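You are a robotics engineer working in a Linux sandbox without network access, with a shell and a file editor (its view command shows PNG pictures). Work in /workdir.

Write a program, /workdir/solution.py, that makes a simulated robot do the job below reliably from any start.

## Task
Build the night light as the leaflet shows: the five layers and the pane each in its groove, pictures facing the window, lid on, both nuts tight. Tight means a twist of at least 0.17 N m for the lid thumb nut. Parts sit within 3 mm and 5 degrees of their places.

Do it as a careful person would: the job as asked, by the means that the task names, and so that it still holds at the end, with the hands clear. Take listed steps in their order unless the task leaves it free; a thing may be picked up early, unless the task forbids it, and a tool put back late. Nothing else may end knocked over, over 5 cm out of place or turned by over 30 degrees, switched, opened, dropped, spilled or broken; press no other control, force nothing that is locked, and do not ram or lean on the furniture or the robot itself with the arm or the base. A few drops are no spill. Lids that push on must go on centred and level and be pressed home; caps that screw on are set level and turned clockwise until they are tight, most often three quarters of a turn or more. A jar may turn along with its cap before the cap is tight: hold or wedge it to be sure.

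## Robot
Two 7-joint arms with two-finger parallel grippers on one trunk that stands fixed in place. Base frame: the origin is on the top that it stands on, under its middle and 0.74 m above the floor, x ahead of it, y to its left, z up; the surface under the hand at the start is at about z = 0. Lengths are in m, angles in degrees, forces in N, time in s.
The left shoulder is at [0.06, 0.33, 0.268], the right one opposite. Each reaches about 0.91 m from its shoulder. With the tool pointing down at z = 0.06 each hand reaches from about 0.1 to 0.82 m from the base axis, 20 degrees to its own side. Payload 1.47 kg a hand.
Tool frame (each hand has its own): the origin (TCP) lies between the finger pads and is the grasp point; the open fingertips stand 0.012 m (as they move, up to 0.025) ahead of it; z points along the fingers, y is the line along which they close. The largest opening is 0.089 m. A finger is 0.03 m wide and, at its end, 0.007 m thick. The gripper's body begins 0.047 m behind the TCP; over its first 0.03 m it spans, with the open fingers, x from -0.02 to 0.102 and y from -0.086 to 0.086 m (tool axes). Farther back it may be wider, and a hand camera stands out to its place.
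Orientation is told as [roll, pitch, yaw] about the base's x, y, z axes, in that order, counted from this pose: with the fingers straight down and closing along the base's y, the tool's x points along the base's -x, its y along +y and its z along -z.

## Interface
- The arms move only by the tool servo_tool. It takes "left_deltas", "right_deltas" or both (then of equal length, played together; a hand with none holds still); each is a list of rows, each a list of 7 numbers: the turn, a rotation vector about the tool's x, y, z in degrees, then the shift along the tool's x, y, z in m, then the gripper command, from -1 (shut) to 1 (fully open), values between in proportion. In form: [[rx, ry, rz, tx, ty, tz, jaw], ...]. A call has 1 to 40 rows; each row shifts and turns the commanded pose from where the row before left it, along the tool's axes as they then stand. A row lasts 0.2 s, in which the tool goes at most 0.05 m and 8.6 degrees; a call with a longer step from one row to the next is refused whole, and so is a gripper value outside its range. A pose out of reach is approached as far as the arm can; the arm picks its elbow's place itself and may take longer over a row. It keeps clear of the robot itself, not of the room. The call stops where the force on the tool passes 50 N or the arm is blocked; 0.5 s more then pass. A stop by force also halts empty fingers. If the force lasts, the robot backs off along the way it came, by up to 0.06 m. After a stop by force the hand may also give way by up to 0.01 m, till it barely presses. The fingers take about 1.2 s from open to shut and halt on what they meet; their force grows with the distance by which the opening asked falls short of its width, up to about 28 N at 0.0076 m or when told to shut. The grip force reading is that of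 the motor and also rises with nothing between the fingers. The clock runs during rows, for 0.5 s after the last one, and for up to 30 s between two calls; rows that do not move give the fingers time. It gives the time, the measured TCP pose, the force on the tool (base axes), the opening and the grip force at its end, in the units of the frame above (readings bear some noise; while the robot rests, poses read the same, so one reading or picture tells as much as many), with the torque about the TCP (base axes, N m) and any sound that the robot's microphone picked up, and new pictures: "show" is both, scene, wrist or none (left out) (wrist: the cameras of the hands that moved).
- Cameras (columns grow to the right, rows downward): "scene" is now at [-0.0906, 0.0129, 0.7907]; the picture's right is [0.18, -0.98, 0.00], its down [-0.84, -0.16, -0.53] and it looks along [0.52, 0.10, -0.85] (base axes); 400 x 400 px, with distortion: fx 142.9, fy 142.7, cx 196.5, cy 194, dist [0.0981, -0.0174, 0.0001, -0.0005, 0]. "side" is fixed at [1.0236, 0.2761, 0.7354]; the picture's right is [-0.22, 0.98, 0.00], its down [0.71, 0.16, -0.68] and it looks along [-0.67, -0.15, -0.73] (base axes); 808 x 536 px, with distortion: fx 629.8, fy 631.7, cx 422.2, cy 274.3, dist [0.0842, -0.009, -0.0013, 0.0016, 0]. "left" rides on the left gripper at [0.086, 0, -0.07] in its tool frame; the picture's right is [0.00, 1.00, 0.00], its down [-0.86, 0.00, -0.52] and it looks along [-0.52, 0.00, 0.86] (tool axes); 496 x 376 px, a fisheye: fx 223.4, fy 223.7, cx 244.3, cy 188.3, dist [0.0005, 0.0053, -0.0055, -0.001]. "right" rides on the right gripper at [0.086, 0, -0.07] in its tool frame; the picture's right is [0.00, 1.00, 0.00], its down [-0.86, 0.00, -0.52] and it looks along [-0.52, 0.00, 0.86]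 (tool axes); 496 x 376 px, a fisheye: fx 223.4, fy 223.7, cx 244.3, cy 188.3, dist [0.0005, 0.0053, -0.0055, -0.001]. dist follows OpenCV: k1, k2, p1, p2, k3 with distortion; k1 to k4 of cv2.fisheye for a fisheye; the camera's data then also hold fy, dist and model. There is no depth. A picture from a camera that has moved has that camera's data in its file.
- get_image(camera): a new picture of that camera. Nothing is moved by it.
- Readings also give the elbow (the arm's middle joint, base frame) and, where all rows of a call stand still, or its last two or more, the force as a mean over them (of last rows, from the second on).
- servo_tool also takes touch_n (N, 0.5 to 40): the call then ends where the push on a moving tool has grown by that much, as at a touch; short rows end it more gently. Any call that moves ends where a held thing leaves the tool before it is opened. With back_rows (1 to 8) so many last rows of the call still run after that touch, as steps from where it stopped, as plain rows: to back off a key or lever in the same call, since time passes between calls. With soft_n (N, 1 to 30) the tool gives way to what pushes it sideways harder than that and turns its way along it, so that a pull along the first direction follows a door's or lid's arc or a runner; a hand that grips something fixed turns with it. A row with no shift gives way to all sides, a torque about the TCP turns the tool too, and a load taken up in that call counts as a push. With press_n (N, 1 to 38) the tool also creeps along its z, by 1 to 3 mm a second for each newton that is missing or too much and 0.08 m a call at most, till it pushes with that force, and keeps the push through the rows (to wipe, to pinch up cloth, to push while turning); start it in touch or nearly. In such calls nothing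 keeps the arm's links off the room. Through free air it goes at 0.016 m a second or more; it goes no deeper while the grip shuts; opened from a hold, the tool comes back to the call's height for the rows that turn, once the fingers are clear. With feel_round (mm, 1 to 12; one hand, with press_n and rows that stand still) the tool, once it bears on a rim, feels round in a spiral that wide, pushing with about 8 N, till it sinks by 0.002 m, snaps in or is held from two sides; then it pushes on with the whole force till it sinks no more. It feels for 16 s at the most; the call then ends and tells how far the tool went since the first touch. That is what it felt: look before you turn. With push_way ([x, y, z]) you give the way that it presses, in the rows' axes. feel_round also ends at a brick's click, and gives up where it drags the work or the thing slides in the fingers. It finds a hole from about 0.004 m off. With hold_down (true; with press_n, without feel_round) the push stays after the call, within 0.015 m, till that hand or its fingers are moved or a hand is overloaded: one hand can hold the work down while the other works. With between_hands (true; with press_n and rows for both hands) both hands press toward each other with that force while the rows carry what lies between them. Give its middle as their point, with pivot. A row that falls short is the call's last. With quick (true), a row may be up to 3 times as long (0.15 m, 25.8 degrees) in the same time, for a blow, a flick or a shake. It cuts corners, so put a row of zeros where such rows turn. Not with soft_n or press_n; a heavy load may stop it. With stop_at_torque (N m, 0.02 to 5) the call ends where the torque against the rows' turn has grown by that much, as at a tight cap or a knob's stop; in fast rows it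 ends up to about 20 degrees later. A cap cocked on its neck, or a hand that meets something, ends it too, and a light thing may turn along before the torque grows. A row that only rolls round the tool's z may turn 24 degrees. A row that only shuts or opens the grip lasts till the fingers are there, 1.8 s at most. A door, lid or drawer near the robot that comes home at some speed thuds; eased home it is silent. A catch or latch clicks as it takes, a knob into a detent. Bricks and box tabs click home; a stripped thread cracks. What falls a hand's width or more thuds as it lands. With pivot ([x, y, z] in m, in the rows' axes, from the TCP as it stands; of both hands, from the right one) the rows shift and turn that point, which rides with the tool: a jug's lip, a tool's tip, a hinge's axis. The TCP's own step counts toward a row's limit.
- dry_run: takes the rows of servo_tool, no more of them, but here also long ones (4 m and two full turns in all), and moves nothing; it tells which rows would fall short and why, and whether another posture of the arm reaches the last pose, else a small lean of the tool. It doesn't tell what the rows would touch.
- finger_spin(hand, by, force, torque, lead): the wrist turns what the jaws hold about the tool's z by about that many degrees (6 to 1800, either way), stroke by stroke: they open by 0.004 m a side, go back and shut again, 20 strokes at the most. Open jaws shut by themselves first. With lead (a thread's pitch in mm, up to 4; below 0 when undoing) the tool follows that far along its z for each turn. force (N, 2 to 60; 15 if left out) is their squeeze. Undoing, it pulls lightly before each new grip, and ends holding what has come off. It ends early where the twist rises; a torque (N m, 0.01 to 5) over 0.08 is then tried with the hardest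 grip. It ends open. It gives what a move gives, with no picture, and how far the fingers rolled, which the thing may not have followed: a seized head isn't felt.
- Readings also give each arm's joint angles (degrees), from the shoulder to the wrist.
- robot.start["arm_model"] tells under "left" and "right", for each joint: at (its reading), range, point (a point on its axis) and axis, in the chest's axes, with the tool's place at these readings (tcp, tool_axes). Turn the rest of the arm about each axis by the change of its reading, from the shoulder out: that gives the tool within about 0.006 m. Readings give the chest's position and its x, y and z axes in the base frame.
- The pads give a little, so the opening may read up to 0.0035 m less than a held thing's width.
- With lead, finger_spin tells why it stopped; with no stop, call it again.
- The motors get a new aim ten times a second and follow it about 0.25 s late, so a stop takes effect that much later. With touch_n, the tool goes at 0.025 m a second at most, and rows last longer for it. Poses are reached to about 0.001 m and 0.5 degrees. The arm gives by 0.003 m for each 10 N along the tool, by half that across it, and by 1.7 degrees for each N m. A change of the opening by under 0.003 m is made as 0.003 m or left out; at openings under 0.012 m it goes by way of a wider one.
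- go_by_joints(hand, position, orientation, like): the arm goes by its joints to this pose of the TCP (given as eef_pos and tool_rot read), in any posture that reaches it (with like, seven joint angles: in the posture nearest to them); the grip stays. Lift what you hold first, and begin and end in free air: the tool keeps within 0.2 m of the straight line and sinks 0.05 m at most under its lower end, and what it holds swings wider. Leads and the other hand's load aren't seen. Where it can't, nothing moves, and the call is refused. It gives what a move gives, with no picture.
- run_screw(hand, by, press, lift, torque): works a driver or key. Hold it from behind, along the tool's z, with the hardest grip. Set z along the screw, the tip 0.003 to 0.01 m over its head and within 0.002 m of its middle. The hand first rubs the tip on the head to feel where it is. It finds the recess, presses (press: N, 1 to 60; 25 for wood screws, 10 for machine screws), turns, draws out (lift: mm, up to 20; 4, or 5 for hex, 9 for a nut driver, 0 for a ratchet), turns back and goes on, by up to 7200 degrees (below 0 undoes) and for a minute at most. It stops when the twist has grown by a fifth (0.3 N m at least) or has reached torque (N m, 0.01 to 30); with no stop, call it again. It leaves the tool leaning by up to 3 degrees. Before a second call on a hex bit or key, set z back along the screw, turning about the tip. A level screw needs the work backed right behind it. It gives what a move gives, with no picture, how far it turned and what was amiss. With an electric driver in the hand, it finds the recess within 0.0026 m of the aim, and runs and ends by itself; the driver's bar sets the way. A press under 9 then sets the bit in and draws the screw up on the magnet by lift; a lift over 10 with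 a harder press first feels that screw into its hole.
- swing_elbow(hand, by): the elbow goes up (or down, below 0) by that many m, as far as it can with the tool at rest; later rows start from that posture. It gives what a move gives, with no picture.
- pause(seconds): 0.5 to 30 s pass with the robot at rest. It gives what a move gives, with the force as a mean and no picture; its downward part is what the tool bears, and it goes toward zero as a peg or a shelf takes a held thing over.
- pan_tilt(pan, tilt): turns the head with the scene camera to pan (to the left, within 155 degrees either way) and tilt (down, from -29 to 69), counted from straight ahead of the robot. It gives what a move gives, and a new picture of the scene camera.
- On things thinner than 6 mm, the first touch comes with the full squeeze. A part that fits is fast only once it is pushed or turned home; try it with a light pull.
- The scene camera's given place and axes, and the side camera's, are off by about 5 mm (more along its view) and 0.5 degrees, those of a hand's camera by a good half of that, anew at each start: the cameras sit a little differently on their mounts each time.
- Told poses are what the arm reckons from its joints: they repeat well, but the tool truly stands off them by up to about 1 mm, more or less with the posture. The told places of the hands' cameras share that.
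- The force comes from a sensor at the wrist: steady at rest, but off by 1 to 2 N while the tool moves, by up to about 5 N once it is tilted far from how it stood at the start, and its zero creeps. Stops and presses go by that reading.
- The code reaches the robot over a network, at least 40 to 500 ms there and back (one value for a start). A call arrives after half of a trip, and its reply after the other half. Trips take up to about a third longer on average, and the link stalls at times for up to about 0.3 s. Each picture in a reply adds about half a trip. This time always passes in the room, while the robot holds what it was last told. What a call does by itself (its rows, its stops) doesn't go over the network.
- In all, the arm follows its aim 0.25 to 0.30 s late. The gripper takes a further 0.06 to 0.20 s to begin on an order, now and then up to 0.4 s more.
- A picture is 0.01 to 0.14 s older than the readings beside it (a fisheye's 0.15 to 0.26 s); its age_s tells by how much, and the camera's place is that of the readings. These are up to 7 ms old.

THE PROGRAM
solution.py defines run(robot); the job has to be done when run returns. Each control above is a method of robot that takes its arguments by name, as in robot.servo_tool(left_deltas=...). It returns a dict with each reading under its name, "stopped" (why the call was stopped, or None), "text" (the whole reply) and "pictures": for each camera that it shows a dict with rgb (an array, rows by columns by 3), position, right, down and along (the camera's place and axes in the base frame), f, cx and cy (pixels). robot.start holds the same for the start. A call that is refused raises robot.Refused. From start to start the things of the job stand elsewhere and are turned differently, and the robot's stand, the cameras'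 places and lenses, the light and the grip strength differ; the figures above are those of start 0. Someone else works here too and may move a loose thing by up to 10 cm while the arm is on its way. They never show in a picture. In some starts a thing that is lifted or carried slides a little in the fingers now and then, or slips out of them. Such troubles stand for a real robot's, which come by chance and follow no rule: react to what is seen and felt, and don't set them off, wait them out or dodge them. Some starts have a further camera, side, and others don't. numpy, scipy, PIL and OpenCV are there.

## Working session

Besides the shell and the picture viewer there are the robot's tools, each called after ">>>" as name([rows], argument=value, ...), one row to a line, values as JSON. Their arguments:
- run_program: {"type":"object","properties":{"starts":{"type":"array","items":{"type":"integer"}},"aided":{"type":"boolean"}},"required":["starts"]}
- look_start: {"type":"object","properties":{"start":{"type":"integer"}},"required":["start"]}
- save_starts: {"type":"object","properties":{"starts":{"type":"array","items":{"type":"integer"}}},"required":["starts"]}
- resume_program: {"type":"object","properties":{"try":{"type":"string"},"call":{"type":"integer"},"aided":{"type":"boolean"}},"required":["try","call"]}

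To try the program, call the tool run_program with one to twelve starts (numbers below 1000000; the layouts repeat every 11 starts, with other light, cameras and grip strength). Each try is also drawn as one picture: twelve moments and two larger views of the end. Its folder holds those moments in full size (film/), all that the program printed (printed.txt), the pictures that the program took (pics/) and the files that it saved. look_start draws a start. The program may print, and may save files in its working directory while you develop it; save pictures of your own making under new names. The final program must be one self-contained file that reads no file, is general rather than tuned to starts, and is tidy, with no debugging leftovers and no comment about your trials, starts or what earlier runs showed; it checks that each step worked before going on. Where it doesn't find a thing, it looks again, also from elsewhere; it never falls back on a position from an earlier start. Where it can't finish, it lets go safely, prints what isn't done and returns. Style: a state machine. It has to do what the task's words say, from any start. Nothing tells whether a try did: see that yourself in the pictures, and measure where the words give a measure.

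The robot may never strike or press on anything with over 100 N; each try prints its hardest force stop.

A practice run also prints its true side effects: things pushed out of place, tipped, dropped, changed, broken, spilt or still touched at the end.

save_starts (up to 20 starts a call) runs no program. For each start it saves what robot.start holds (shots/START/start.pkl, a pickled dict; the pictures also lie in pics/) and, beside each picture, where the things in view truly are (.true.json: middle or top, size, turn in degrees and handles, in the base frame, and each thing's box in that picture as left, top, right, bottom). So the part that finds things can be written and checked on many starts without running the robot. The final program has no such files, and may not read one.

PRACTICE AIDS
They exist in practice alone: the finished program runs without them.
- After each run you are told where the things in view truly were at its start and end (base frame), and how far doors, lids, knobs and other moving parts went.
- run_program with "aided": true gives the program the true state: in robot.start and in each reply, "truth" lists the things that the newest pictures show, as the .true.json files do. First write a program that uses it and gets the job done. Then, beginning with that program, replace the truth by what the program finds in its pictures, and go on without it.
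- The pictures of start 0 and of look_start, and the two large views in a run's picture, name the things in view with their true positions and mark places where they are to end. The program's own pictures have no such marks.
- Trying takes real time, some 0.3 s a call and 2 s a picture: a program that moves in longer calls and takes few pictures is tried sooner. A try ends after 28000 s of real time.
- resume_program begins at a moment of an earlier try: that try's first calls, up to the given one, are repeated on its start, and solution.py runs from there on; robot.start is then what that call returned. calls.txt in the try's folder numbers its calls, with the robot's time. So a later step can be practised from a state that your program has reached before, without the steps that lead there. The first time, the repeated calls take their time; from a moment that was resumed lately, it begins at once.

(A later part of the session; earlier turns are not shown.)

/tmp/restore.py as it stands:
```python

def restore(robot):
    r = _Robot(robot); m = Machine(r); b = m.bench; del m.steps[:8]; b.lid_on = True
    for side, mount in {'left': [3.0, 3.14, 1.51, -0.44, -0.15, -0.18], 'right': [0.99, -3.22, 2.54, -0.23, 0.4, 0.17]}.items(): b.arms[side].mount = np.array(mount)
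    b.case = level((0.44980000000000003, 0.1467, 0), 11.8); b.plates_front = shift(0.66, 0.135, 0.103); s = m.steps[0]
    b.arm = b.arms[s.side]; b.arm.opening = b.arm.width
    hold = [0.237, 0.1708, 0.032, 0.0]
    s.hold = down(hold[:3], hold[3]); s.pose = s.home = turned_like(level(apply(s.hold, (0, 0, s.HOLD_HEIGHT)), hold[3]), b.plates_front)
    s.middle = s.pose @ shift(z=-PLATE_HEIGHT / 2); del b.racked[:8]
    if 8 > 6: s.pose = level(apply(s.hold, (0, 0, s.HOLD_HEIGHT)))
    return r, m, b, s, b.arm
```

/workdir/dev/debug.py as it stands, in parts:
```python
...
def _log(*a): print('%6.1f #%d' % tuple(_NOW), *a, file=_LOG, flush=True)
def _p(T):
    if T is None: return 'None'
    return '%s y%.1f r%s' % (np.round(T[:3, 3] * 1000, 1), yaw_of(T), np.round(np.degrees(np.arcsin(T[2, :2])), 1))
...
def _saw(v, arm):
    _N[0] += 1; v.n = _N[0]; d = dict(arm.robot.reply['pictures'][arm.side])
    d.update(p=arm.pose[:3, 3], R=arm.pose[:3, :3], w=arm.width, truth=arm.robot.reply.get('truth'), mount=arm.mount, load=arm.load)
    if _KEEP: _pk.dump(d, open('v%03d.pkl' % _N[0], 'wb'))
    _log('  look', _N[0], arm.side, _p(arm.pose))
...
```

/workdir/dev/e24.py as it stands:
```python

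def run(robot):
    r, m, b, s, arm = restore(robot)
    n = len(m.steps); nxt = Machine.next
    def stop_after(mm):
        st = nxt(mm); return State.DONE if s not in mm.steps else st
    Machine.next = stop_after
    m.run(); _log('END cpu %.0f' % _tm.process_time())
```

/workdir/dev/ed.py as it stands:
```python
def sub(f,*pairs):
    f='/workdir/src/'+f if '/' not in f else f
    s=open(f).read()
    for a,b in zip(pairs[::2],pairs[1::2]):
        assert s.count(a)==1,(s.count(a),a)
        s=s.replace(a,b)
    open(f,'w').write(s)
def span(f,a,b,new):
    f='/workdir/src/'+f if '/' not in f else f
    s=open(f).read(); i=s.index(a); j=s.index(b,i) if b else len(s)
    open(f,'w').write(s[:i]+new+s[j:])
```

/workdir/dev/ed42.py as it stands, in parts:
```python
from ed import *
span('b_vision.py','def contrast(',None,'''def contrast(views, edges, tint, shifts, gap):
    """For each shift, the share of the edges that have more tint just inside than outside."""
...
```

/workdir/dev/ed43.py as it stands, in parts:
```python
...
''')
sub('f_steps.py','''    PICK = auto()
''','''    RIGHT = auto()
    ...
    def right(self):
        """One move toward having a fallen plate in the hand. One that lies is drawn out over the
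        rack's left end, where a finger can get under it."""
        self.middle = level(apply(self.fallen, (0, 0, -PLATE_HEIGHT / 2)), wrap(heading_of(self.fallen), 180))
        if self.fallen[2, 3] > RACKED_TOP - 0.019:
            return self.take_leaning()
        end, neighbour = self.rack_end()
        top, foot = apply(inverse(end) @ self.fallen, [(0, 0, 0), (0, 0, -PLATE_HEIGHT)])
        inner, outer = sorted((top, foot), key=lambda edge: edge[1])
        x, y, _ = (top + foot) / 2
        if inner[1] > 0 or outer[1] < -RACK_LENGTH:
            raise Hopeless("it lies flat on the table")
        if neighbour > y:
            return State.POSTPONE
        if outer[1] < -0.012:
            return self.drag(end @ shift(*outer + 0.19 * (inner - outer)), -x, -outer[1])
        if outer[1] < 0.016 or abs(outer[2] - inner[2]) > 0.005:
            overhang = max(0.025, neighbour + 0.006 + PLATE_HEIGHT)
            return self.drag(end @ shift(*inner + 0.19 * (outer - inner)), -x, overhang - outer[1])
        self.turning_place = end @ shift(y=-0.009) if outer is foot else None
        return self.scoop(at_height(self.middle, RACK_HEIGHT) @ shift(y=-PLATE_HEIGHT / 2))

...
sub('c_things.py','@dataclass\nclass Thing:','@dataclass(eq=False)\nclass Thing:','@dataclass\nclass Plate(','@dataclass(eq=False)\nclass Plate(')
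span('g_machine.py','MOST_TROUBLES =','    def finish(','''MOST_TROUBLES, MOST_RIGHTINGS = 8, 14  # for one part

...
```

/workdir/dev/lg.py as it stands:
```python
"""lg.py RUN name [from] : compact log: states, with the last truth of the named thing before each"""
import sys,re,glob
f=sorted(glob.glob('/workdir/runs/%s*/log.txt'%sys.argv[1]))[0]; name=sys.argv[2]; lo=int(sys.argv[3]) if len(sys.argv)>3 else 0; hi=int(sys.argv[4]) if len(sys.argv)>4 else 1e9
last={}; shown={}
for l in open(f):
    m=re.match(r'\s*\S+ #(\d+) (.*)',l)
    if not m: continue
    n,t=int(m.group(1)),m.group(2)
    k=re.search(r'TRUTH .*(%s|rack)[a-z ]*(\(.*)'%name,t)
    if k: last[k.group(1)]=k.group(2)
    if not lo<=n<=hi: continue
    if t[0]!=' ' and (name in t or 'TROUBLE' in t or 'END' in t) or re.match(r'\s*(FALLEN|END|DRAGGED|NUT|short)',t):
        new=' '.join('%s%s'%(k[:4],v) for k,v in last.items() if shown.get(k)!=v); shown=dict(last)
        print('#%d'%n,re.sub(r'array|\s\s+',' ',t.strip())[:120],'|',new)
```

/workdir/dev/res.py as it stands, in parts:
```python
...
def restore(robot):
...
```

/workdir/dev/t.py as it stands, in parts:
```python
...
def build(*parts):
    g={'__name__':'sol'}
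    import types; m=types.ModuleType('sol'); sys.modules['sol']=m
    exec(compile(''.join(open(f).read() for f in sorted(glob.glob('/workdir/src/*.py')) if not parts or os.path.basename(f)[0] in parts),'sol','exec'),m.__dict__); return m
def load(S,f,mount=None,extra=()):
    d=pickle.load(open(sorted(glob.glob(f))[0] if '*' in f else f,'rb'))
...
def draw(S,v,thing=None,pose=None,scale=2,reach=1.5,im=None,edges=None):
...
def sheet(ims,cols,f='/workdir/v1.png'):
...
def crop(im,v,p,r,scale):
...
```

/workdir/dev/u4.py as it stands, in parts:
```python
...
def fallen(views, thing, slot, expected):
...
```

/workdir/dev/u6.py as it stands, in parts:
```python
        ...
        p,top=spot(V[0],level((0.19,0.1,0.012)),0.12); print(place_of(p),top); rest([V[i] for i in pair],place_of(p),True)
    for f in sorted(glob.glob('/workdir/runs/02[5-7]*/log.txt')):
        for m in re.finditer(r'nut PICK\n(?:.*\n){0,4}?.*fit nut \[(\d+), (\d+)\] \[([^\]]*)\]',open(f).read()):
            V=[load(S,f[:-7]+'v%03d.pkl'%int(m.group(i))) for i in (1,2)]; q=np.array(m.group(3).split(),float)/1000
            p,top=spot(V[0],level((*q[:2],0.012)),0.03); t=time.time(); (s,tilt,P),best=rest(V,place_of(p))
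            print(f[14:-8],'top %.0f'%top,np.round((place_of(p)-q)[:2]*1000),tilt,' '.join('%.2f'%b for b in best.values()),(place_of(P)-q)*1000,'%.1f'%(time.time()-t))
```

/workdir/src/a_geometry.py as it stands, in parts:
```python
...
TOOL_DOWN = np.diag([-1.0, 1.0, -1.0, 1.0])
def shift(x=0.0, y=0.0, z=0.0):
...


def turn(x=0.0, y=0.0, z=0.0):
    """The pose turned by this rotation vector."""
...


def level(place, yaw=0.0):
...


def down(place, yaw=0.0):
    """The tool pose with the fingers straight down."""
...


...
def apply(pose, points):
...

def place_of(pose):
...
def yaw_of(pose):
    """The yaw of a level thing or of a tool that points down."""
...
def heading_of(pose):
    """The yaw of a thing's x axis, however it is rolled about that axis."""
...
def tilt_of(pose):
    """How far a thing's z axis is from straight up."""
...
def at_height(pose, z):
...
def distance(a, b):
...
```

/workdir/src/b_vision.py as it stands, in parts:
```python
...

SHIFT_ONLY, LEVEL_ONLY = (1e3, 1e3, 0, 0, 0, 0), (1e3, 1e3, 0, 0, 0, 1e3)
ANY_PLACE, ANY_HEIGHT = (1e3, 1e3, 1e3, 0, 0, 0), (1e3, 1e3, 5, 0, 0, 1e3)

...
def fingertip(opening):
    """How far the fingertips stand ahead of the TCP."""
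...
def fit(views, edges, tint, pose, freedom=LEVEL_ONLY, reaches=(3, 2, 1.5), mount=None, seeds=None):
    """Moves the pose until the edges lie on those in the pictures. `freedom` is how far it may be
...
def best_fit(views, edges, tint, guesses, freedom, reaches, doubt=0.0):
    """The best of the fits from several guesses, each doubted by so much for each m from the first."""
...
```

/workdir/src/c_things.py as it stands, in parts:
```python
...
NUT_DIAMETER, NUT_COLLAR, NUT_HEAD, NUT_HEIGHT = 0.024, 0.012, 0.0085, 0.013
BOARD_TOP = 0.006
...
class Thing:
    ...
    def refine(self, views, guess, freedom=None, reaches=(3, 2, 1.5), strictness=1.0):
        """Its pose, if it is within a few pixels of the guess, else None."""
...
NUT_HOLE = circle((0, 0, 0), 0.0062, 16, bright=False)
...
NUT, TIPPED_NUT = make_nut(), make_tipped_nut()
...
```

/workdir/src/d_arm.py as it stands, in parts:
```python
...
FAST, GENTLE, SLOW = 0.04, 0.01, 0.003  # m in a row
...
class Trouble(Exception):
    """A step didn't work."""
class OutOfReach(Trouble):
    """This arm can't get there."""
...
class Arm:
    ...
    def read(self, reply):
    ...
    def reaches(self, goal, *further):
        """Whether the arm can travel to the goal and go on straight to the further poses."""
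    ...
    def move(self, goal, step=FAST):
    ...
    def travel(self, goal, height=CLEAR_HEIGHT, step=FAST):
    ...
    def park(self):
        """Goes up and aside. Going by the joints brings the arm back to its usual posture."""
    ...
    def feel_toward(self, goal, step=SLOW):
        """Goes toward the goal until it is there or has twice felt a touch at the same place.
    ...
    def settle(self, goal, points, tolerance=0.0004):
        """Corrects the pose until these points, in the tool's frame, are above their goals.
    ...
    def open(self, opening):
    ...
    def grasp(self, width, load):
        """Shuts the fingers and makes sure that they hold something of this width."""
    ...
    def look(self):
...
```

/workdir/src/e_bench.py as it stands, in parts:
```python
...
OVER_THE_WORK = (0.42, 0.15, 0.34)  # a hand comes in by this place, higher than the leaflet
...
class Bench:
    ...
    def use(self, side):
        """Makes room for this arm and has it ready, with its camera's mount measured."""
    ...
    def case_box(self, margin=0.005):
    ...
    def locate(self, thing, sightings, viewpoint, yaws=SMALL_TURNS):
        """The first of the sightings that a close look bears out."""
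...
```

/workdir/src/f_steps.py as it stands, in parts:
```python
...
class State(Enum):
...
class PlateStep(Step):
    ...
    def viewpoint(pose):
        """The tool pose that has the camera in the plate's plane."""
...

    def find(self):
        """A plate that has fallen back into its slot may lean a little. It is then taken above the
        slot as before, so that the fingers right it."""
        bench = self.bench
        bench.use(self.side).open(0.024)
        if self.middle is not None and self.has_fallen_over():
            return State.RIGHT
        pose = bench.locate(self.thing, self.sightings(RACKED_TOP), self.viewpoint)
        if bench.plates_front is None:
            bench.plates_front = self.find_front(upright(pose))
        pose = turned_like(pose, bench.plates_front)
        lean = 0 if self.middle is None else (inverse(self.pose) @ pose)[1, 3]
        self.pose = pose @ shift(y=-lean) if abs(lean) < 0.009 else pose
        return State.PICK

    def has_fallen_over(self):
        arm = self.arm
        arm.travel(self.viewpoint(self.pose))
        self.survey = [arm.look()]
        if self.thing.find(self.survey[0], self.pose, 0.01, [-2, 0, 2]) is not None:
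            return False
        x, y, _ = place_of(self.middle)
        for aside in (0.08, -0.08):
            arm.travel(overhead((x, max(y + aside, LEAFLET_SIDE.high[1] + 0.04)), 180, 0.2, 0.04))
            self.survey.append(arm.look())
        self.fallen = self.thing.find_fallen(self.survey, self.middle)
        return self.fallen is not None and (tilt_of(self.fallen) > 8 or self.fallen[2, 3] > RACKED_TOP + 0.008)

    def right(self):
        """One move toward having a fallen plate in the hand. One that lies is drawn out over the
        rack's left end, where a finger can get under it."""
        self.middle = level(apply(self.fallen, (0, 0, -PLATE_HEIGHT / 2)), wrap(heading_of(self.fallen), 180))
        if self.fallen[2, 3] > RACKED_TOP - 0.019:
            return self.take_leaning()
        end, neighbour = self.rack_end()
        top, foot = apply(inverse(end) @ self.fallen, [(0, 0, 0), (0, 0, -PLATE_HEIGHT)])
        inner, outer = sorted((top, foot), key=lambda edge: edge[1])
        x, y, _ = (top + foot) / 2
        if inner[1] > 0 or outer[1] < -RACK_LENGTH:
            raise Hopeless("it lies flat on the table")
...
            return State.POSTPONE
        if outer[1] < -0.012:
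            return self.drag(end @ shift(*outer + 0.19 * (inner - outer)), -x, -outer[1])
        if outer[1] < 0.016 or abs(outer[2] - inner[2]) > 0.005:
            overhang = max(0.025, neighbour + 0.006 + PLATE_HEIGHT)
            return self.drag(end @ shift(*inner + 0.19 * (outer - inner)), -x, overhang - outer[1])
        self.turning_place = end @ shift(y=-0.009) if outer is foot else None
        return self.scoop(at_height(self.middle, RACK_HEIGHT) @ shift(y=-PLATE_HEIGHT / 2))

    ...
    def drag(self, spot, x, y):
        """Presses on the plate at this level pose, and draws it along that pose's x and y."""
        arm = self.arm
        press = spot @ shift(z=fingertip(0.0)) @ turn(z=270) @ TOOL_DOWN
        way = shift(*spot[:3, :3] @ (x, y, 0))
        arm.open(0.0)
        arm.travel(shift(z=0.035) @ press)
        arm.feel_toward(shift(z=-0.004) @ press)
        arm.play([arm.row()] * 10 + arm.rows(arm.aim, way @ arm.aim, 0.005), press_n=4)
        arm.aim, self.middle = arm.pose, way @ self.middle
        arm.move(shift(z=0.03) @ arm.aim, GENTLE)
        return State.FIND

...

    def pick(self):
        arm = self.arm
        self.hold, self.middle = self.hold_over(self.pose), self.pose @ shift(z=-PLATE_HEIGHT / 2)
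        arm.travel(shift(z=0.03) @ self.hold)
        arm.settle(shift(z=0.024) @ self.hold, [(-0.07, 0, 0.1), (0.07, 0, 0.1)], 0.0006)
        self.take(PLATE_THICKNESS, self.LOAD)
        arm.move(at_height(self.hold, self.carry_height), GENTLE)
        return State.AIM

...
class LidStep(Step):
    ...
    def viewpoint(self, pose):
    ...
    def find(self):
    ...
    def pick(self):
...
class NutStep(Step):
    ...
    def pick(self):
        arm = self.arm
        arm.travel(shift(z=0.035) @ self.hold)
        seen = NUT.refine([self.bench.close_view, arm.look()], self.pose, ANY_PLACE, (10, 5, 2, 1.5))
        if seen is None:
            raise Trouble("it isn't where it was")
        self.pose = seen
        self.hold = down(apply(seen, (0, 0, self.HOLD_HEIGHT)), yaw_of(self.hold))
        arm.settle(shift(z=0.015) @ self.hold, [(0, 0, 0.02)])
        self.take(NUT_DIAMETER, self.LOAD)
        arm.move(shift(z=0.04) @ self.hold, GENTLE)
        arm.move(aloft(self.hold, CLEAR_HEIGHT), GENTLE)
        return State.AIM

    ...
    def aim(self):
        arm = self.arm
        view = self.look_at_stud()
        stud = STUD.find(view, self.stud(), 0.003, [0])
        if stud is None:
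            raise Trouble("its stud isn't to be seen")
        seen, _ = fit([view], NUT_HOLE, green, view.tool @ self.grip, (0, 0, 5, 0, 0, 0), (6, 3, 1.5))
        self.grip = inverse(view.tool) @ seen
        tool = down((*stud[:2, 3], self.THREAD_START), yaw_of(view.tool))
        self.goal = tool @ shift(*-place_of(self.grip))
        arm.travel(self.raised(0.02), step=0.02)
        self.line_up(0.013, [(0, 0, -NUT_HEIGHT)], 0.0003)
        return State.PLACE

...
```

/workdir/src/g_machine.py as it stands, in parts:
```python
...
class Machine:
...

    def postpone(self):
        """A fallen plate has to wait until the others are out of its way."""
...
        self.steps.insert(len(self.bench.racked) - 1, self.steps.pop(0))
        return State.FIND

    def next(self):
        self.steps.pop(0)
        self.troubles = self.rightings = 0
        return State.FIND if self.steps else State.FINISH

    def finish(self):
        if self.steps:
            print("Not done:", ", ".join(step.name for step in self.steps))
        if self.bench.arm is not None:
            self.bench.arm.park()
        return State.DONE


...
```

```bash
cd /workdir && python dev/lg.py 042 meadow; python dev/res.py 029_start104 199 dev/e24.py
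```

```text
#0 meadow layer FIND | mead(0.671, 0.134, 0.045) 180.0 53 rack(0.67, 0.115, 0.008) 180.0 0
#10 FALLEN ( ([669.9, 133.6, 44.9]), 'tilt 53 head -0 top',  ([670., 94., 75.])) | 
#10 meadow layer RIGHT | 
#10 END [670.1 230.1 16. ] y-0.1 r[0. 0.] neighbour -0.140 | 
#15 DRAGGED [670.1 158.2 26.5] y-0.1 r[0. 0.] -0.000 0.057 | mead(0.671, 0.135, 0.045) 180.0 53 rack(0.67, 0.116, 0.008) 180.0 0
#15 meadow layer FIND | 
#26 FALLEN ( ([669.9, 134.4, 44.9]), 'tilt 53 head -0 top',  ([670., 95., 74.])) | 
#26 meadow layer RIGHT | 
#26 END [670.1 231.5 16. ] y-0.2 r[0. 0.] neighbour -0.141 | 
#32 DRAGGED [670.1 159. 26.5] y-0.2 r[0. 0.] -0.000 0.057 | mead(0.671, 0.136, 0.045) 180.0 53 rack(0.67, 0.117, 0.008) 180.0 0
#32 meadow layer FIND | 
#43 FALLEN ( ([670.4, 135. , 44.9]), 'tilt 53 head -0 top',  ([670., 95., 75.])) | 
#43 meadow layer RIGHT | 
#43 END [670.5 232.1 16. ] y-0.2 r[0. 0.] neighbour -0.141 | 
#49 DRAGGED [670.6 159.6 26.5] y-0.2 r[0. 0.] -0.000 0.057 | mead(0.672, 0.137, 0.045) 180.0 53 rack(0.67, 0.118, 0.008) 180.0 0
#49 meadow layer FIND | 
#60 FALLEN ( ([671. , 136.4, 44.8]), 'tilt 53 head -0 top',  ([671., 97., 74.])) | 
#60 meadow layer RIGHT | 
#60 END [670.8 233.5 16. ] y-0.3 r[0. 0.] neighbour -0.141 | 
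#66 DRAGGED [671.1 161. 26.5] y-0.3 r[0. 0.] -0.001 0.057 | mead(0.672, 0.138, 0.045) 180.0 53 rack(0.671, 0.119, 0.008) 180.0 0
#66 meadow layer FIND | 
#77 FALLEN ( ([671.6, 137.5, 44.9]), 'tilt 53 head -0 top',  ([671., 98., 74.])) | 
#77 meadow layer RIGHT | 
#77 END [671.1 234.6 16. ] y-0.4 r[0. 0.] neighbour -0.141 | 
#83 DRAGGED [671.8 162.1 26.5] y-0.4 r[0. 0.] -0.001 0.057 | mead(0.673, 0.147, 0.045) 180.0 53 rack(0.671, 0.128, 0.008) 180.0 0
#83 meadow layer FIND | 
#94 FALLEN ( ([672. , 146.5, 44.9]), 'tilt 53 head -0 top',  ([672., 107., 74.])) | 
#94 meadow layer RIGHT | 
#94 END [671.2 243.7 16. ] y-0.2 r[0. 0.] neighbour -0.141 | 
#100 DRAGGED [672.2 171.1 26.6] y-0.2 r[0. 0.] -0.001 0.057 | mead(0.673, 0.148, 0.045) 180.0 53 rack(0.671, 0.129, 0.008) 180.0 0
#100 meadow layer FIND | 
#111 FALLEN ( ([672.3, 147.1, 44.9]), 'tilt 53 head -0 top',  ([672., 107., 75.])) | 
#111 meadow layer RIGHT | 
#111 END [671.4 244. 16. ] y-0.2 r[0. 0.] neighbour -0.141 | 
#117 DRAGGED [672.5 171.7 26.6] y-0.2 r[0. 0.] -0.001 0.057 | mead(0.673, 0.149, 0.045) 180.0 53 rack(0.671, 0.13, 0.008) 180.0 0
#117 meadow layer FIND | 
#128 FALLEN ( ([672.8, 148.1, 45.2]), 'tilt 53 head -0 top',  ([672., 108., 75.])) | 
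#128 meadow layer RIGHT | 
#128 END [671.8 245.5 16. ] y-0.3 r[0. 0.] neighbour -0.141 | 
#134 DRAGGED [672.9 172.7 26.9] y-0.3 r[0. 0.] -0.001 0.058 | mead(0.674, 0.15, 0.045) 180.0 53 rack(0.671, 0.131, 0.008) 180.0 0
#134 meadow layer FIND | 
#145 FALLEN ( ([672.6, 149.4, 45.1]), 'tilt 53 head -0 top',  ([672., 110., 75.])) | 
#145 meadow layer RIGHT | 
#145 END [672.1 246.7 16. ] y-0.4 r[0. 0.] neighbour -0.141 | 
#151 DRAGGED [672.8 173.9 26.7] y-0.4 r[0. 0.] -0.001 0.058 | mead(0.674, 0.151, 0.045) 180.0 53 rack(0.672, 0.132, 0.008) 180.0 0
#151 meadow layer FIND | 
#162 FALLEN ( ([672.8, 150.5, 45. ]), 'tilt 53 head -0 top',  ([672., 111., 75.])) | 
#162 meadow layer RIGHT | 
#162 END [672.3 247.6 16. ] y-0.4 r[0. 0.] neighbour -0.141 | 
#168 DRAGGED [673.1 175. 26.6] y-0.4 r[0. 0.] -0.001 0.058 | mead(0.674, 0.152, 0.045) 180.0 53 rack(0.672, 0.133, 0.008) 180.0 0
#168 meadow layer FIND | 
#179 FALLEN ( ([673. , 151.3, 44.6]), 'tilt 53 head -0 top',  ([673., 112., 74.])) | 
#179 meadow layer RIGHT | 
#179 END [672.4 248.5 16. ] y-0.4 r[0. 0.] neighbour -0.141 | 
#185 DRAGGED [673.2 175.9 26.3] y-0.4 r[0. 0.] -0.001 0.057 | mead(0.674, 0.153, 0.045) 180.0 53 rack(0.672, 0.134, 0.008) 180.0 0
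#185 meadow layer FIND | 
#196 FALLEN ( ([673. , 152. , 44.9]), 'tilt 53 head -0 top',  ([673., 112., 75.])) | 
#196 meadow layer RIGHT | 
#196 END [672.6 248.8 16. ] y-0.5 r[0. 0.] neighbour -0.141 | 
#202 DRAGGED [673.3 176.5 26.4] y-0.5 r[0. 0.] -0.001 0.057 | mead(0.674, 0.154, 0.045) 180.0 53 rack(0.672, 0.135, 0.008) 180.0 0
#202 meadow layer FIND | 
#213 FALLEN ( ([673.3, 152.9, 44.7]), 'tilt 53 head -0 top',  ([673., 113., 74.])) | 
#213 meadow layer RIGHT | 
#213 END [672.8 249.8 16. ] y-0.5 r[0. 0.] neighbour -0.141 | 
#219 DRAGGED [673.6 177.5 26.3] y-0.5 r[0. 0.] -0.001 0.057 | mead(0.674, 0.155, 0.045) 179.0 53 rack(0.672, 0.136, 0.008) 179.0 0
#219 meadow layer FIND | 
#230 FALLEN ( ([673.4, 154. , 45.1]), 'tilt 53 head -0 top',  ([673., 114., 75.])) | 
#230 meadow layer RIGHT | 
#230 END [673.2 251.1 16. ] y-0.6 r[0. 0.] neighbour -0.141 | 
#236 DRAGGED [673.8 178.6 26.7] y-0.6 r[0. 0.] -0.001 0.057 | rack(0.672, 0.137, 0.008) 179.0 0
#236 meadow layer FIND | 
#247 FALLEN ( ([673.6, 154.9, 45. ]), 'tilt 53 head -0 top',  ([673., 115., 75.])) | 
#247 meadow layer RIGHT | 
#247 END [673.4 252. 16. ] y-0.7 r[0. 0.] neighbour -0.141 | 
#253 DRAGGED [673.9 179.5 26.6] y-0.7 r[0. 0.] -0.001 0.058 | mead(0.675, 0.156, 0.045) 179.0 53 rack(0.672, 0.138, 0.008) 179.0 0
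#253 meadow layer FINISH | 
#254 short [0.6732, 0.2373, 0.3755] [0.3, -0.1, -90.8] [11.7, 49.6, -17.8, 18.3, 14.7, 112.6, 95.0] | 
#255 END cpu 147 | 
5 {'left': [3.51, -1.03, 6.25, -0.52, -0.06, -0.0]} (0.4497, 0.1451, 13.0) [0.6703, 0.09459999999999999, 0.10990000000000001, 179.8]
```

>>> resume_program(try="029_start104", call=199, aided=true)

```text
start 104: the program ran to its end; ended at 397 s after 82 calls; force stops 0; side effects: none; picture: runs/043_start104/film.png
truly, at the start (base frame, m): night light case middle [0.449, 0.146, 0.066], turned -167.0 degrees; sky layer middle [0.67, 0.134, 0.054], turned -180.0 degrees; mountain layer middle [0.67, 0.02, 0.054], turned -180.0 degrees; forest layer middle [0.67, 0.21, 0.054], turned -180.0 degrees; cottage layer middle [0.67, 0.058, 0.054], turned -180.0 degrees; meadow layer middle [0.67, 0.172, 0.054], turned -180.0 degrees; night light pane middle [0.67, 0.096, 0.054], turned -180.0 degrees; lamp lid middle [0.18, 0.068, 0.03], turned 171.0 degrees; lid thumb nut middle [0.236, 0.17, 0.013], turned 81.0 degrees; lid thumb nut middle [0.157, 0.182, 0.013], turned 81.0 degrees; night light leaflet middle [0.495, -0.162, 0.133], turned 171.0 degrees; lamp lid board middle [0.187, 0.112, 0.008], turned 171.0 degrees; layer rack middle [0.67, 0.115, 0.008], turned -180.0 degrees
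truly, at the end (base frame, m): night light case middle [0.449, 0.146, 0.066], turned -167.0 degrees; sky layer middle [0.458, 0.11, 0.062], turned -167.0 degrees; mountain layer middle [0.454, 0.124, 0.062], turned -167.0 degrees; forest layer middle [0.451, 0.139, 0.062], turned -167.0 degrees; cottage layer middle [0.448, 0.154, 0.062], turned -167.0 degrees; meadow layer middle [0.444, 0.168, 0.062], turned -167.0 degrees; night light pane middle [0.44, 0.183, 0.062], turned -167.0 degrees; lamp lid middle [0.18, 0.068, 0.03], turned 171.0 degrees; lid thumb nut middle [0.236, 0.17, 0.013], turned 81.0 degrees; lid thumb nut middle [0.157, 0.182, 0.013], turned 81.0 degrees; lamp lid board middle [0.187, 0.112, 0.008], turned 171.0 degrees; layer rack middle [0.67, 0.115, 0.008], turned 180.0 degrees; night light leaflet middle [0.495, -0.162, 0.133], turned 171.0 degrees
```

```bash
cd /workdir && python dev/lg.py 043 pane; python dev/res.py 029_start118 87 dev/e24.py
```

```text
#0 pane FIND | pane(0.657, 0.14, 0.018) 179.0 90 rack(0.67, 0.115, 0.008) 180.0 0
#10 FALLEN ( ([658. , 139.5, 15.2]), 'tilt 90 head -1 top',  ([659., 189., 15.])) | 
#10 pane RIGHT | 
#10 END [671. 228.9 16. ] y-0.2 r[0. 0.] neighbour -1.000 | 
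#16 DRAGGED [658.7 170.1 15.2] y-0.2 r[0. 0.] 0.013 0.040 | pane(0.671, 0.176, 0.018) 179.0 90
#16 pane FIND | 
#27 FALLEN ( ([681.1, 175.3, 22.2]), 'tilt 90 head -2 top',  ([682., 225., 22.])) | pane(0.682, 0.176, 0.018) 179.0 90
#27 pane RIGHT | 
#27 END [670.8 229.1 16. ] y-0.2 r[0. 0.] neighbour -1.000 | 
#33 DRAGGED [680.2 144.7 22.2] y-0.2 r[0. 0.] -0.010 0.029 | pane(0.672, 0.204, 0.018) 179.0 90
#33 pane FIND | 
#44 FALLEN ( ([661. , 204.1, 18. ]), 'tilt 90 head -2 top',  ([663., 254., 18.])) | pane(0.661, 0.205, 0.018) 179.0 90
#44 pane RIGHT | 
#44 END [670.9 228.9 16. ] y-0.1 r[0. 0.] neighbour -1.000 | 
#57 pane REGRIP | pane(0.66, 0.177, 0.093) 179.0 40
#68 pane AIM | pane(0.67, 0.107, 0.192) 180.0 0
#76 pane PLACE | pane(0.441, 0.183, 0.171) -167.0 0
#78 pane CHECK | pane(0.44, 0.183, 0.062) -167.0 0
#82 pane NEXT | 
#82 END cpu 8 | 
1 {'left': [1.01, -1.98, -0.52, -0.21, -0.11, -0.42]} (0.4465, 0.15519999999999998, 13.3) [0.6607000000000001, 0.0167, 0.10909999999999999, -175.9]
```

>>> resume_program(try="029_start118", call=87, aided=true)

```text
start 118: the program ran to its end; ended at 608 s after 258 calls; force stops 0; side effects: none; picture: runs/044_start118/film.png
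truly, at the start (base frame, m): night light case middle [0.446, 0.155, 0.066], turned -167.0 degrees; sky layer middle [0.652, 0.13, 0.054], turned -176.0 degrees; mountain layer middle [0.661, 0.017, 0.054], turned -176.0 degrees; forest layer middle [0.646, 0.206, 0.054], turned -176.0 degrees; cottage layer middle [0.658, 0.055, 0.054], turned -176.0 degrees; meadow layer middle [0.649, 0.168, 0.054], turned -176.0 degrees; night light pane middle [0.655, 0.093, 0.054], turned -176.0 degrees; lamp lid middle [0.192, 0.085, 0.03], turned 168.0 degrees; lid thumb nut middle [0.255, 0.184, 0.013], turned 78.0 degrees; lid thumb nut middle [0.177, 0.201, 0.013], turned 78.0 degrees; night light leaflet middle [0.381, -0.151, 0.133], turned -179.0 degrees; lamp lid board middle [0.202, 0.129, 0.008], turned 168.0 degrees; layer rack middle [0.653, 0.112, 0.008], turned -176.0 degrees
truly, at the end (base frame, m): night light case middle [0.446, 0.155, 0.066], turned -167.0 degrees; sky layer middle [0.455, 0.118, 0.062], turned -167.0 degrees; mountain layer middle [0.452, 0.134, 0.062], turned -167.0 degrees; forest layer middle [0.448, 0.148, 0.062], turned -167.0 degrees; cottage layer middle [0.445, 0.163, 0.062], turned -167.0 degrees; meadow layer middle [0.441, 0.177, 0.062], turned -167.0 degrees; night light pane middle [0.439, 0.191, 0.062], turned -167.0 degrees; lamp lid middle [0.192, 0.085, 0.03], turned 168.0 degrees; lid thumb nut middle [0.255, 0.184, 0.013], turned 78.0 degrees; lid thumb nut middle [0.177, 0.201, 0.013], turned 78.0 degrees; lamp lid board middle [0.202, 0.129, 0.008], turned 168.0 degrees; night light leaflet middle [0.381, -0.151, 0.133], turned -179.0 degrees; layer rack middle [0.653, 0.112, 0.008], turned -176.0 degrees
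The mountain layer has fallen behind other plates, so these go in first.
```

```bash
cd /workdir && python dev/lg.py 044 mountain
```

```text
#0 mountain layer FIND | moun(0.665, -0.051, 0.01) -177.0 99 rack(0.653, 0.112, 0.008) -176.0 0
#10 FALLEN ( ([666. , -50.9, 10.2]), 'tilt 99 head 4 top',  ([ 669., -100., 2.])) | 
#10 mountain layer RIGHT | 
#10 END [645.2 226.9 16. ] y4.3 r[0. 0.] neighbour -0.020 | 
#10 mountain layer POSTPONE | 
#120 mountain layer FIND | 
#130 FALLEN ( ([666.1, -50.8, 9.8]), 'tilt 99 head 4 top',  ([ 669., -100., 2.])) | 
#130 mountain layer RIGHT | 
#130 END [645.3 227.2 16. ] y4.3 r[0. 0.] neighbour -1.000 | 
#137 DRAGGED [664.2 -20.6 14.7] y4.3 r[0. 0.] 0.000 0.230 | moun(0.649, 0.173, 0.018) -177.0 90
#137 mountain layer FIND | 
#148 FALLEN ( ([638.6, 173.3, 17.8]), 'tilt 89 head 3 top',  ([641., 124., 19.])) | moun(0.638, 0.173, 0.018) -177.0 90
#148 mountain layer RIGHT | 
#148 END [645.7 226.4 16. ] y4.3 r[0. 0.] neighbour -1.000 | 
#154 DRAGGED [640. 142.7 18.2] y4.3 r[0. 0.] 0.011 0.028 | moun(0.648, 0.195, 0.018) -177.0 90
#154 mountain layer FIND | 
#165 FALLEN ( ([644.6, 195.6, 17.9]), 'tilt 90 head 3 top',  ([647., 146., 18.])) | moun(0.645, 0.195, 0.018) -177.0 90
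#165 mountain layer RIGHT | 
#165 END [645. 226.1 16. ] y4.5 r[0. 0.] neighbour -1.000 | 
#178 mountain layer REGRIP | moun(0.646, 0.167, 0.091) -177.0 140
#189 mountain layer FIND | moun(0.647, 0.178, 0.018) 179.0 90
#200 FALLEN ( ([647.4, 178.4, 18. ]), 'tilt 90 head -1 top',  ([648., 228., 18.])) | 
#200 mountain layer RIGHT | 
#200 END [645.2 226.3 16. ] y4.5 r[0. 0.] neighbour -1.000 | 
#206 DRAGGED [647. 147.7 17.9] y4.5 r[0. 0.] 0.001 0.024 | moun(0.65, 0.199, 0.018) 180.0 90 rack(0.654, 0.112, 0.008) -176.0 0
#206 mountain layer FIND | 
#217 FALLEN ( ([661.7, 200.4, 18.2]), 'tilt 90 head -0 top',  ([662., 250., 18.])) | moun(0.661, 0.2, 0.018) 180.0 90
#217 mountain layer RIGHT | 
#217 END [644.5 226.3 16. ] y4.6 r[0. 0.] neighbour -1.000 | 
#230 mountain layer REGRIP | moun(0.661, 0.177, 0.098) 180.0 40 rack(0.653, 0.112, 0.008) -176.0 0
#241 mountain layer AIM | moun(0.659, 0.028, 0.193) -176.0 0
#250 mountain layer PLACE | moun(0.45, 0.133, 0.173) -167.0 0
#254 mountain layer CHECK | moun(0.452, 0.134, 0.062) -167.0 0
#258 mountain layer NEXT | 
#258 END cpu 65 | 
```

```bash
cd /workdir/dev && cat > ed44.py <<'EOF'
from ed import *
sub('f_steps.py','''        if neighbour > y:
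''','''        if neighbour > (inner[1] - 0.02 if inner[2] > 0.025 else y):
''','''        arm.aim, self.middle = arm.pose, way @ self.middle
''','''        arm.aim, self.middle = arm.pose, way @ self.middle
        arm.move(shift(z=0.03) @ arm.aim, GENTLE)
''')
span('g_machine.py','    def postpone(','    def finish(','''    def postpone(self):
        """A fallen plate has to wait until the others are out of its way."""
        print(f"Other plates are in the way of the fallen {self.steps[0].name}, so they go in first.")
        self.steps.insert(len(self.bench.racked) - 1, self.steps.pop(0))
        return State.FIND

    def next(self):
        self.steps.pop(0)
        self.troubles = self.rightings = 0
        return State.FIND if self.steps else State.FINISH

''')
span('f_steps.py','''    def find(self):
        self.bench.use(self.side).open(0.05)''','''    def pick(self):''','''    def find(self):
        bench, height = self.bench, BOARD_TOP + NUT_HEIGHT
        bench.use(self.side).open(0.05)
        try:
            self.pose = bench.locate(NUT, self.sightings(height, [0]), self.viewpoint, [0])
            return State.PICK
        except OutOfReach:
            sightings = bench.sightings(TIPPED_NUT, height, self.pose, hidden=[bench.case_box()])
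            self.fallen = bench.locate(TIPPED_NUT, sightings, self.viewpoint)
            return State.RIGHT

    def right(self):
        self.pose = level((*self.fallen[:2, 3], BOARD_TOP + NUT_HEIGHT))
        if tilt_of(self.fallen) > 135:
            self.turn_onto_side()
        else:
            self.tip_onto_collar()
        return State.FIND

    def first_within_reach(self, paths):
        for path in paths:
            if all(map(self.bench.clears_case, path)) and self.arm.reaches(*path):
                return path
        raise OutOfReach(f"the {self.arm.side} hand has no room to right it")

    def tip_onto_collar(self):
        """Strokes over it along its axis with the shut fingers."""
        arm = self.arm
        line = level(place_of(self.fallen), heading_of(self.fallen @ turn(y=90))) @ shift(z=0.003 + fingertip(0.0))
        above, start, end = self.first_within_reach(
            [line @ level((x, 0, z), yaw) @ TOOL_DOWN for x, z in ((-0.023, 0.02), (-0.023, 0), (0.023, 0))]
            for yaw in (90, 270, 0, 180))
        arm.open(0.0)
        arm.travel(above)
        if arm.feel_toward(start):
            arm.feel_toward(end, 0.005)
        arm.move(shift(z=0.02) @ arm.aim)

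    def turn_onto_side(self):
        """Takes it with the hand leaning one way, and sets it down with the hand leaning the other."""
        def paths(pitch, rise):
            middle = apply(self.fallen, (0, 0, -NUT_HEAD / 2)) + (0, 0, rise)
            holds = (down(middle, yaw) @ turn(y=pitch) @ shift(-0.008, 0, -0.0205) for yaw in range(0, 360, 45))
            return ([shift(z=0.03) @ hold, hold] for hold in holds)

        arm = self.arm
        (above, hold), (over, rest) = (self.first_within_reach(paths(*way)) for way in ((-25, 0), (55, 0.008)))
        arm.travel(above)
        arm.feel_toward(hold)
        arm.grasp(NUT_DIAMETER, None)
        arm.travel(over, step=0.02)
        arm.feel_toward(rest)
        arm.open(0.05)

''')
EOF
python ed44.py && cat > e25.py <<'EOF'

def run(robot):
    r, m, b, s, arm = restore(robot)
    T = lambda tag: print(tag, [(t['centre'], t['tilt']) for t in r.reply['truth'] if 'nut' in t['name'] and t['centre'][2] < 0.1], np.round(place_of(arm.pose) * 1000), _NOW)
    st = s.find(); T(st); print(_p(s.fallen), np.round(s.fallen[:3, 2], 2))
    s.fallen = s.fallen @ shift(z=-NUT_HEAD) @ turn(y=180)
    s.right(); T('wrong way')
    c = [t['centre'] for t in r.reply['truth'] if 'nut' in t['name'] and t['centre'][2] < 0.1]
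    c = min(c, key=lambda c: np.linalg.norm(np.subtract(c, place_of(s.pose))))
    pose = level((c[0], c[1], 0.0145)); arm.open(0.05)
    arm.travel(s.viewpoint(pose)); arm.look(); arm.travel(shift(z=0.035) @ s.hold); arm.look(); T('seen'); print(_N)
    for side in ('right', 'left'):
        a = b.use(side) if side == 'right' else None
        if a is None: b.arms['right'].park(); a = b.arms['left']; a.park(); a.move(down(OVER_THE_WORK, 90))
        for p in (c, (0.25, 0.22, 0.01), (0.15, 0.2, 0.01)):
            for pitch in (-25, 55):
                H = {yaw: down((p[0], p[1], 0.012), yaw) @ turn(y=pitch) @ shift(-0.008, 0, -0.0205) for yaw in range(0, 360, 45)}
                print(side, p, pitch, [yaw for yaw, h in H.items() if a.reaches(shift(z=0.03) @ h, h)])
EOF
cd .. && python dev/res.py 027_start49 368 dev/e25.py
```

```text
8 {'left': [3.0, 3.14, 1.51, -0.44, -0.15, -0.18], 'right': [0.99, -3.22, 2.54, -0.23, 0.4, 0.17]} (0.44980000000000003, 0.1467, 11.8) [0.237, 0.1708, 0.032, 0.0]
```

>>> resume_program(try="027_start49", call=368, aided=true)

```text
start 49: the program ran to its end; ended at 659 s after 165 calls; force stops 0; side effects: none; picture: runs/045_start49/film.png
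truly, at the start (base frame, m): night light case middle [0.449, 0.146, 0.066], turned -167.0 degrees; sky layer middle [0.67, 0.134, 0.054], turned -180.0 degrees; mountain layer middle [0.67, 0.02, 0.054], turned -180.0 degrees; forest layer middle [0.67, 0.21, 0.054], turned -180.0 degrees; cottage layer middle [0.67, 0.058, 0.054], turned -180.0 degrees; meadow layer middle [0.67, 0.172, 0.054], turned -180.0 degrees; night light pane middle [0.67, 0.096, 0.054], turned -180.0 degrees; lamp lid middle [0.18, 0.068, 0.03], turned 171.0 degrees; lid thumb nut middle [0.236, 0.17, 0.013], turned 81.0 degrees; lid thumb nut middle [0.157, 0.182, 0.013], turned 81.0 degrees; night light leaflet middle [0.495, -0.162, 0.133], turned 171.0 degrees; lamp lid board middle [0.187, 0.112, 0.008], turned 171.0 degrees; layer rack middle [0.67, 0.115, 0.008], turned -180.0 degrees
truly, at the end (base frame, m): night light case middle [0.45, 0.146, 0.066], turned -168.0 degrees; cottage layer middle [0.449, 0.153, 0.062], turned -168.0 degrees; meadow layer middle [0.445, 0.169, 0.062], turned -168.0 degrees; night light pane middle [0.442, 0.183, 0.062], turned -168.0 degrees; lamp lid middle [0.45, 0.147, 0.126], turned 12.0 degrees; lid thumb nut middle [0.172, 0.075, 0.013], turned -148.0 degrees; lid thumb nut middle [0.529, 0.163, 0.127], turned -101.0 degrees; night light leaflet middle [0.495, -0.162, 0.133], turned 171.0 degrees; lamp lid board middle [0.187, 0.112, 0.008], turned 171.0 degrees; layer rack middle [0.67, 0.115, 0.008], turned 180.0 degrees
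State.RIGHT [([0.183, 0.09, 0.018], 90)] [266.  85. 180.] [623.3, 47]
[179.   84.8  18. ] y-60.0 r[-0. 90.] [-0.58 -0.82  0.  ]
wrong way [([0.172, 0.075, 0.013], 180)] [170.  72.  64.] [633.6, 54]
seen [([0.172, 0.075, 0.013], 180)] [171.  74.  62.] [642.5, 64]
[11]
right [0.172, 0.075, 0.013] -25 [0, 45, 90, 135, 180, 225, 270, 315]
right [0.172, 0.075, 0.013] 55 [0, 45, 225, 270, 315]
right (0.25, 0.22, 0.01) -25 [0, 45, 90, 135, 180, 225, 270, 315]
right (0.25, 0.22, 0.01) 55 [0, 225, 270, 315]
right (0.15, 0.2, 0.01) -25 [0, 45, 90, 135, 180, 225]
right (0.15, 0.2, 0.01) 55 [0, 270, 315]
left [0.172, 0.075, 0.013] -25 [0, 45, 90, 135, 180, 225]
left [0.172, 0.075, 0.013] 55 [0, 45, 180, 225, 270, 315]
left (0.25, 0.22, 0.01) -25 [45, 90, 135, 180, 225]
left (0.25, 0.22, 0.01) 55 [0, 45, 90, 225, 270, 315]
left (0.15, 0.2, 0.01) -25 [45, 90, 135, 180]
left (0.15, 0.2, 0.01) 55 [0, 270, 315]
```

```bash
cd /workdir/dev && cat > u11.py <<'EOF'
from t import *
import re
S=build('a','b','c'); globals().update({k:v for k,v in vars(S).items() if k[0]!='_'})
def test(V,q):
    g=NUT.find(V[0],level((*q[:2],0.019)),0.03,[0])
    if g is None: return 'no find'
    seen,s=fit(V,NUT.edges,NUT.fine,g,ANY_PLACE,(10,5,2,1.5))
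    out=['z %.1f s %.2f'%(seen[2,3]*1000,s)]
    for z in (0,0.0045):
        p,sp=fit(V[1:],NUT_HOLE,green,seen@shift(z=z),(0,0,0.5,0,0,0),(1.5,)); out.append('%.2f'%sp)
    p,sp=best_fit(V[1:],NUT_HOLE,green,[seen@shift(z=z) for z in (0,0.0045)],(0,0,5,0,0,0),(2,1.5)); out.append('hole %.1f %.2f'%((p-seen)[2,3]*1000,sp))
    return ' '.join(out),seen
V=[load(S,'/workdir/runs/045_start49/v%03d.pkl'%i) for i in (10,11)]
r=test(V,(0.172,0.075)); print('DOWN',r[0]); ims=[crop(draw(S,v,NUT,r[1],scale=6),v,place_of(r[1]),30,6) for v in V]
n=0
for f in sorted(glob.glob('/workdir/runs/02[5-7]*/log.txt')):
    for m in re.finditer(r'nut PICK\n(?:.*\n){0,4}?.*fit nut \[(\d+), (\d+)\] \[([^\]]*)\]',open(f).read()):
        V=[load(S,f[:-7]+'v%03d.pkl'%int(m.group(i))) for i in (1,2)]; q=np.array(m.group(3).split(),float)/1000
        r=test(V,q); n+=1
        if isinstance(r,str) or abs(float(r[0].split()[-2]))>1 or float(r[0].split()[-1])<0.8 or n%8==0: print(f[14:-8],r if isinstance(r,str) else r[0])
        if n==3: ims+=[crop(draw(S,v,NUT,r[1],scale=6),v,place_of(r[1]),30,6) for v in V]
print(n); sheet(ims,4)
EOF
python u11.py; cat ../shots/*/pics/*.true.json | grep -o '"name": "[^"]*"' | sort | uniq -c
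```

```text
DOWN z 15.2 s 0.97 0.06 0.62 hole 3.6 0.75
025_start1 z 13.3 s 0.00 0.00 0.00 hole 0.0 0.00
025_start10 z 15.6 s 0.00 0.00 0.00 hole 0.0 0.00
025_start10 z 19.1 s 1.00 1.00 0.12 hole 0.4 1.00
025_start6 z 19.6 s 1.00 1.00 0.06 hole 0.6 1.00
025_start8 z 19.2 s 1.00 1.00 0.12 hole 0.5 1.00
026_start33 z 18.9 s 0.69 1.00 0.19 hole 0.4 1.00
026_start35 z 15.2 s 0.00 0.00 0.00 hole 0.0 0.00
026_start36 z 19.9 s 0.97 1.00 0.12 hole 0.2 1.00
026_start36 z 13.8 s 0.00 0.00 0.00 hole 0.0 0.00
027_start41 z 19.2 s 1.00 1.00 0.00 hole 0.3 1.00
027_start41 z 15.5 s 0.00 0.00 0.00 hole 0.0 0.00
027_start43 z 17.4 s 0.00 0.00 0.00 hole 0.0 0.00
027_start43 z 18.6 s 1.00 1.00 0.06 hole 0.4 1.00
027_start48 z 14.5 s 0.00 0.00 0.00 hole 0.0 0.00
027_start49 z 18.7 s 0.94 1.00 0.19 hole 0.5 1.00
69
    148 "name": "cottage layer"
    148 "name": "forest layer"
    148 "name": "lamp lid board"
    148 "name": "lamp lid"
     72 "name": "layer rack"
    296 "name": "lid thumb nut"
    148 "name": "meadow layer"
    148 "name": "mountain layer"
    148 "name": "night light case"
    148 "name": "night light leaflet"
    148 "name": "night light pane"
    148 "name": "sky layer"
      4 "name": "yellow t-shirt"
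```

View /workdir/v1.png

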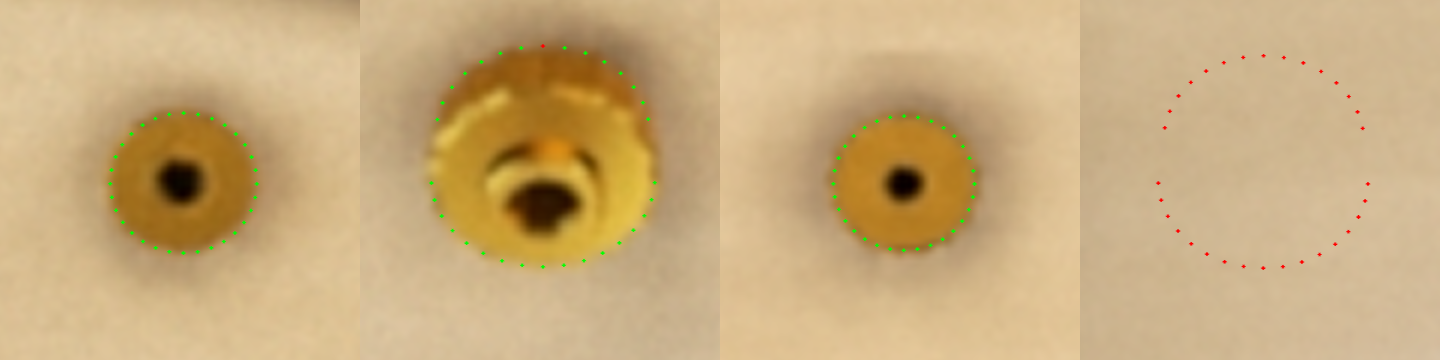

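```bash
cd /workdir/dev && cat > ed45.py <<'EOF'
from ed import *
span('f_steps.py','    def turn_onto_side(','''        arm.settle(shift(z=0.015) @ self.hold, [(0, 0, 0.02)])''','''    def turn_onto_side(self):
        """Takes it with the hand leaning one way, and sets it down on the free table to the left of
        the case with the hand leaning the other way."""
        def path(middle, yaw, pitch):
            hold = down(middle, yaw) @ turn(y=pitch) @ shift(-0.008, 0, -0.0205)
            return shift(z=0.03) @ hold, hold

        arm = self.arm
        middle = apply(self.fallen, (0, 0, -NUT_HEAD / 2))
        free = place_of(self.bench.case) + (0, 0.16, NUT_DIAMETER / 2)
        over, rest = self.first_within_reach([path(free, 90, 55)])
        above, hold = self.first_within_reach(path(middle, yaw, -25) for yaw in (225, 270, 180, 0, 135, 45))
        arm.travel(above)
        arm.feel_toward(hold)
        arm.grasp(NUT_DIAMETER, None)
        arm.travel(over, step=0.02)
        arm.feel_toward(rest)
        arm.open(0.05)
        arm.move(over)
        self.pose = at_height(shift(*free), self.pose[2, 3])

    def pick(self):
        """A hole that shows above the head is that of the collar: the nut is upside down."""
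        arm = self.arm
        arm.travel(shift(z=0.035) @ self.hold)
        view = arm.look()
        seen = NUT.refine([self.bench.close_view, view], self.pose, ANY_PLACE, (10, 5, 2, 1.5))
        if seen is None:
            raise Trouble("it isn't where it was")
        hole, _ = best_fit([view], NUT_HOLE, green, [seen, seen @ shift(z=NUT_HEIGHT - NUT_HEAD)],
                           HEIGHT_ONLY, (2, 1.5))
        if distance(hole, seen) > 0.002:
            self.fallen = seen @ shift(z=-NUT_HEAD) @ turn(x=180)
            return State.RIGHT
        self.pose = seen
        self.hold = down(apply(seen, (0, 0, self.HOLD_HEIGHT)), yaw_of(self.hold))
''')
sub('f_steps.py','view.tool @ self.grip, (0, 0, 5, 0, 0, 0), (6, 3, 1.5))','view.tool @ self.grip, HEIGHT_ONLY, (6, 3, 1.5))')
sub('b_vision.py','''SHIFT_ONLY, LEVEL_ONLY = (1e3, 1e3, 0, 0, 0, 0), (1e3, 1e3, 0, 0, 0, 1e3)
''','''SHIFT_ONLY, LEVEL_ONLY, HEIGHT_ONLY = (1e3, 1e3, 0, 0, 0, 0), (1e3, 1e3, 0, 0, 0, 1e3), (0, 0, 5, 0, 0, 0)
''')
EOF
python ed45.py && cat > e26.py <<'EOF'

def run(robot):
    r, m, b, s, arm = restore(robot)
    b.arms['left'].aim = b.arms['left'].pose
    s.pose = level((0.172, 0.075, 0.019))
    m.run(); _log('END cpu %.0f' % _tm.process_time())
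EOF
cd .. && python dev/res.py 027_start49 368 dev/e26.py; sed -n '50,56p' runs/045_start49/calls.txt | cut -c1-150; tail -2 runs/045_start49/calls.txt | cut -c1-150; grep -n "^ *42[0-9]\b" runs/045_start49/calls.txt | cut -c1-130
```

```text
8 {'left': [3.0, 3.14, 1.51, -0.44, -0.15, -0.18], 'right': [0.99, -3.22, 2.54, -0.23, 0.4, 0.17]} (0.44980000000000003, 0.1467, 11.8) [0.237, 0.1708, 0.032, 0.0]
50 51.1 s servo_tool
51 51.2 s get_image
52 53.0 s servo_tool
53 54.0 s servo_tool
54 56.0 s servo_tool
55 57.6 s servo_tool
56 59.2 s servo_tool
532 658.6 s dry_run
533 658.7 s dry_run
420:420 630.3 s servo_tool
421:421 632.9 s servo_tool
422:422 633.6 s servo_tool
423:423 635.2 s servo_tool
424:424 635.3 s dry_run
425:425 636.5 s servo_tool
426:426 638.0 s servo_tool
427:427 639.0 s servo_tool
428:428 639.1 s get_image
429:429 640.3 s servo_tool
```

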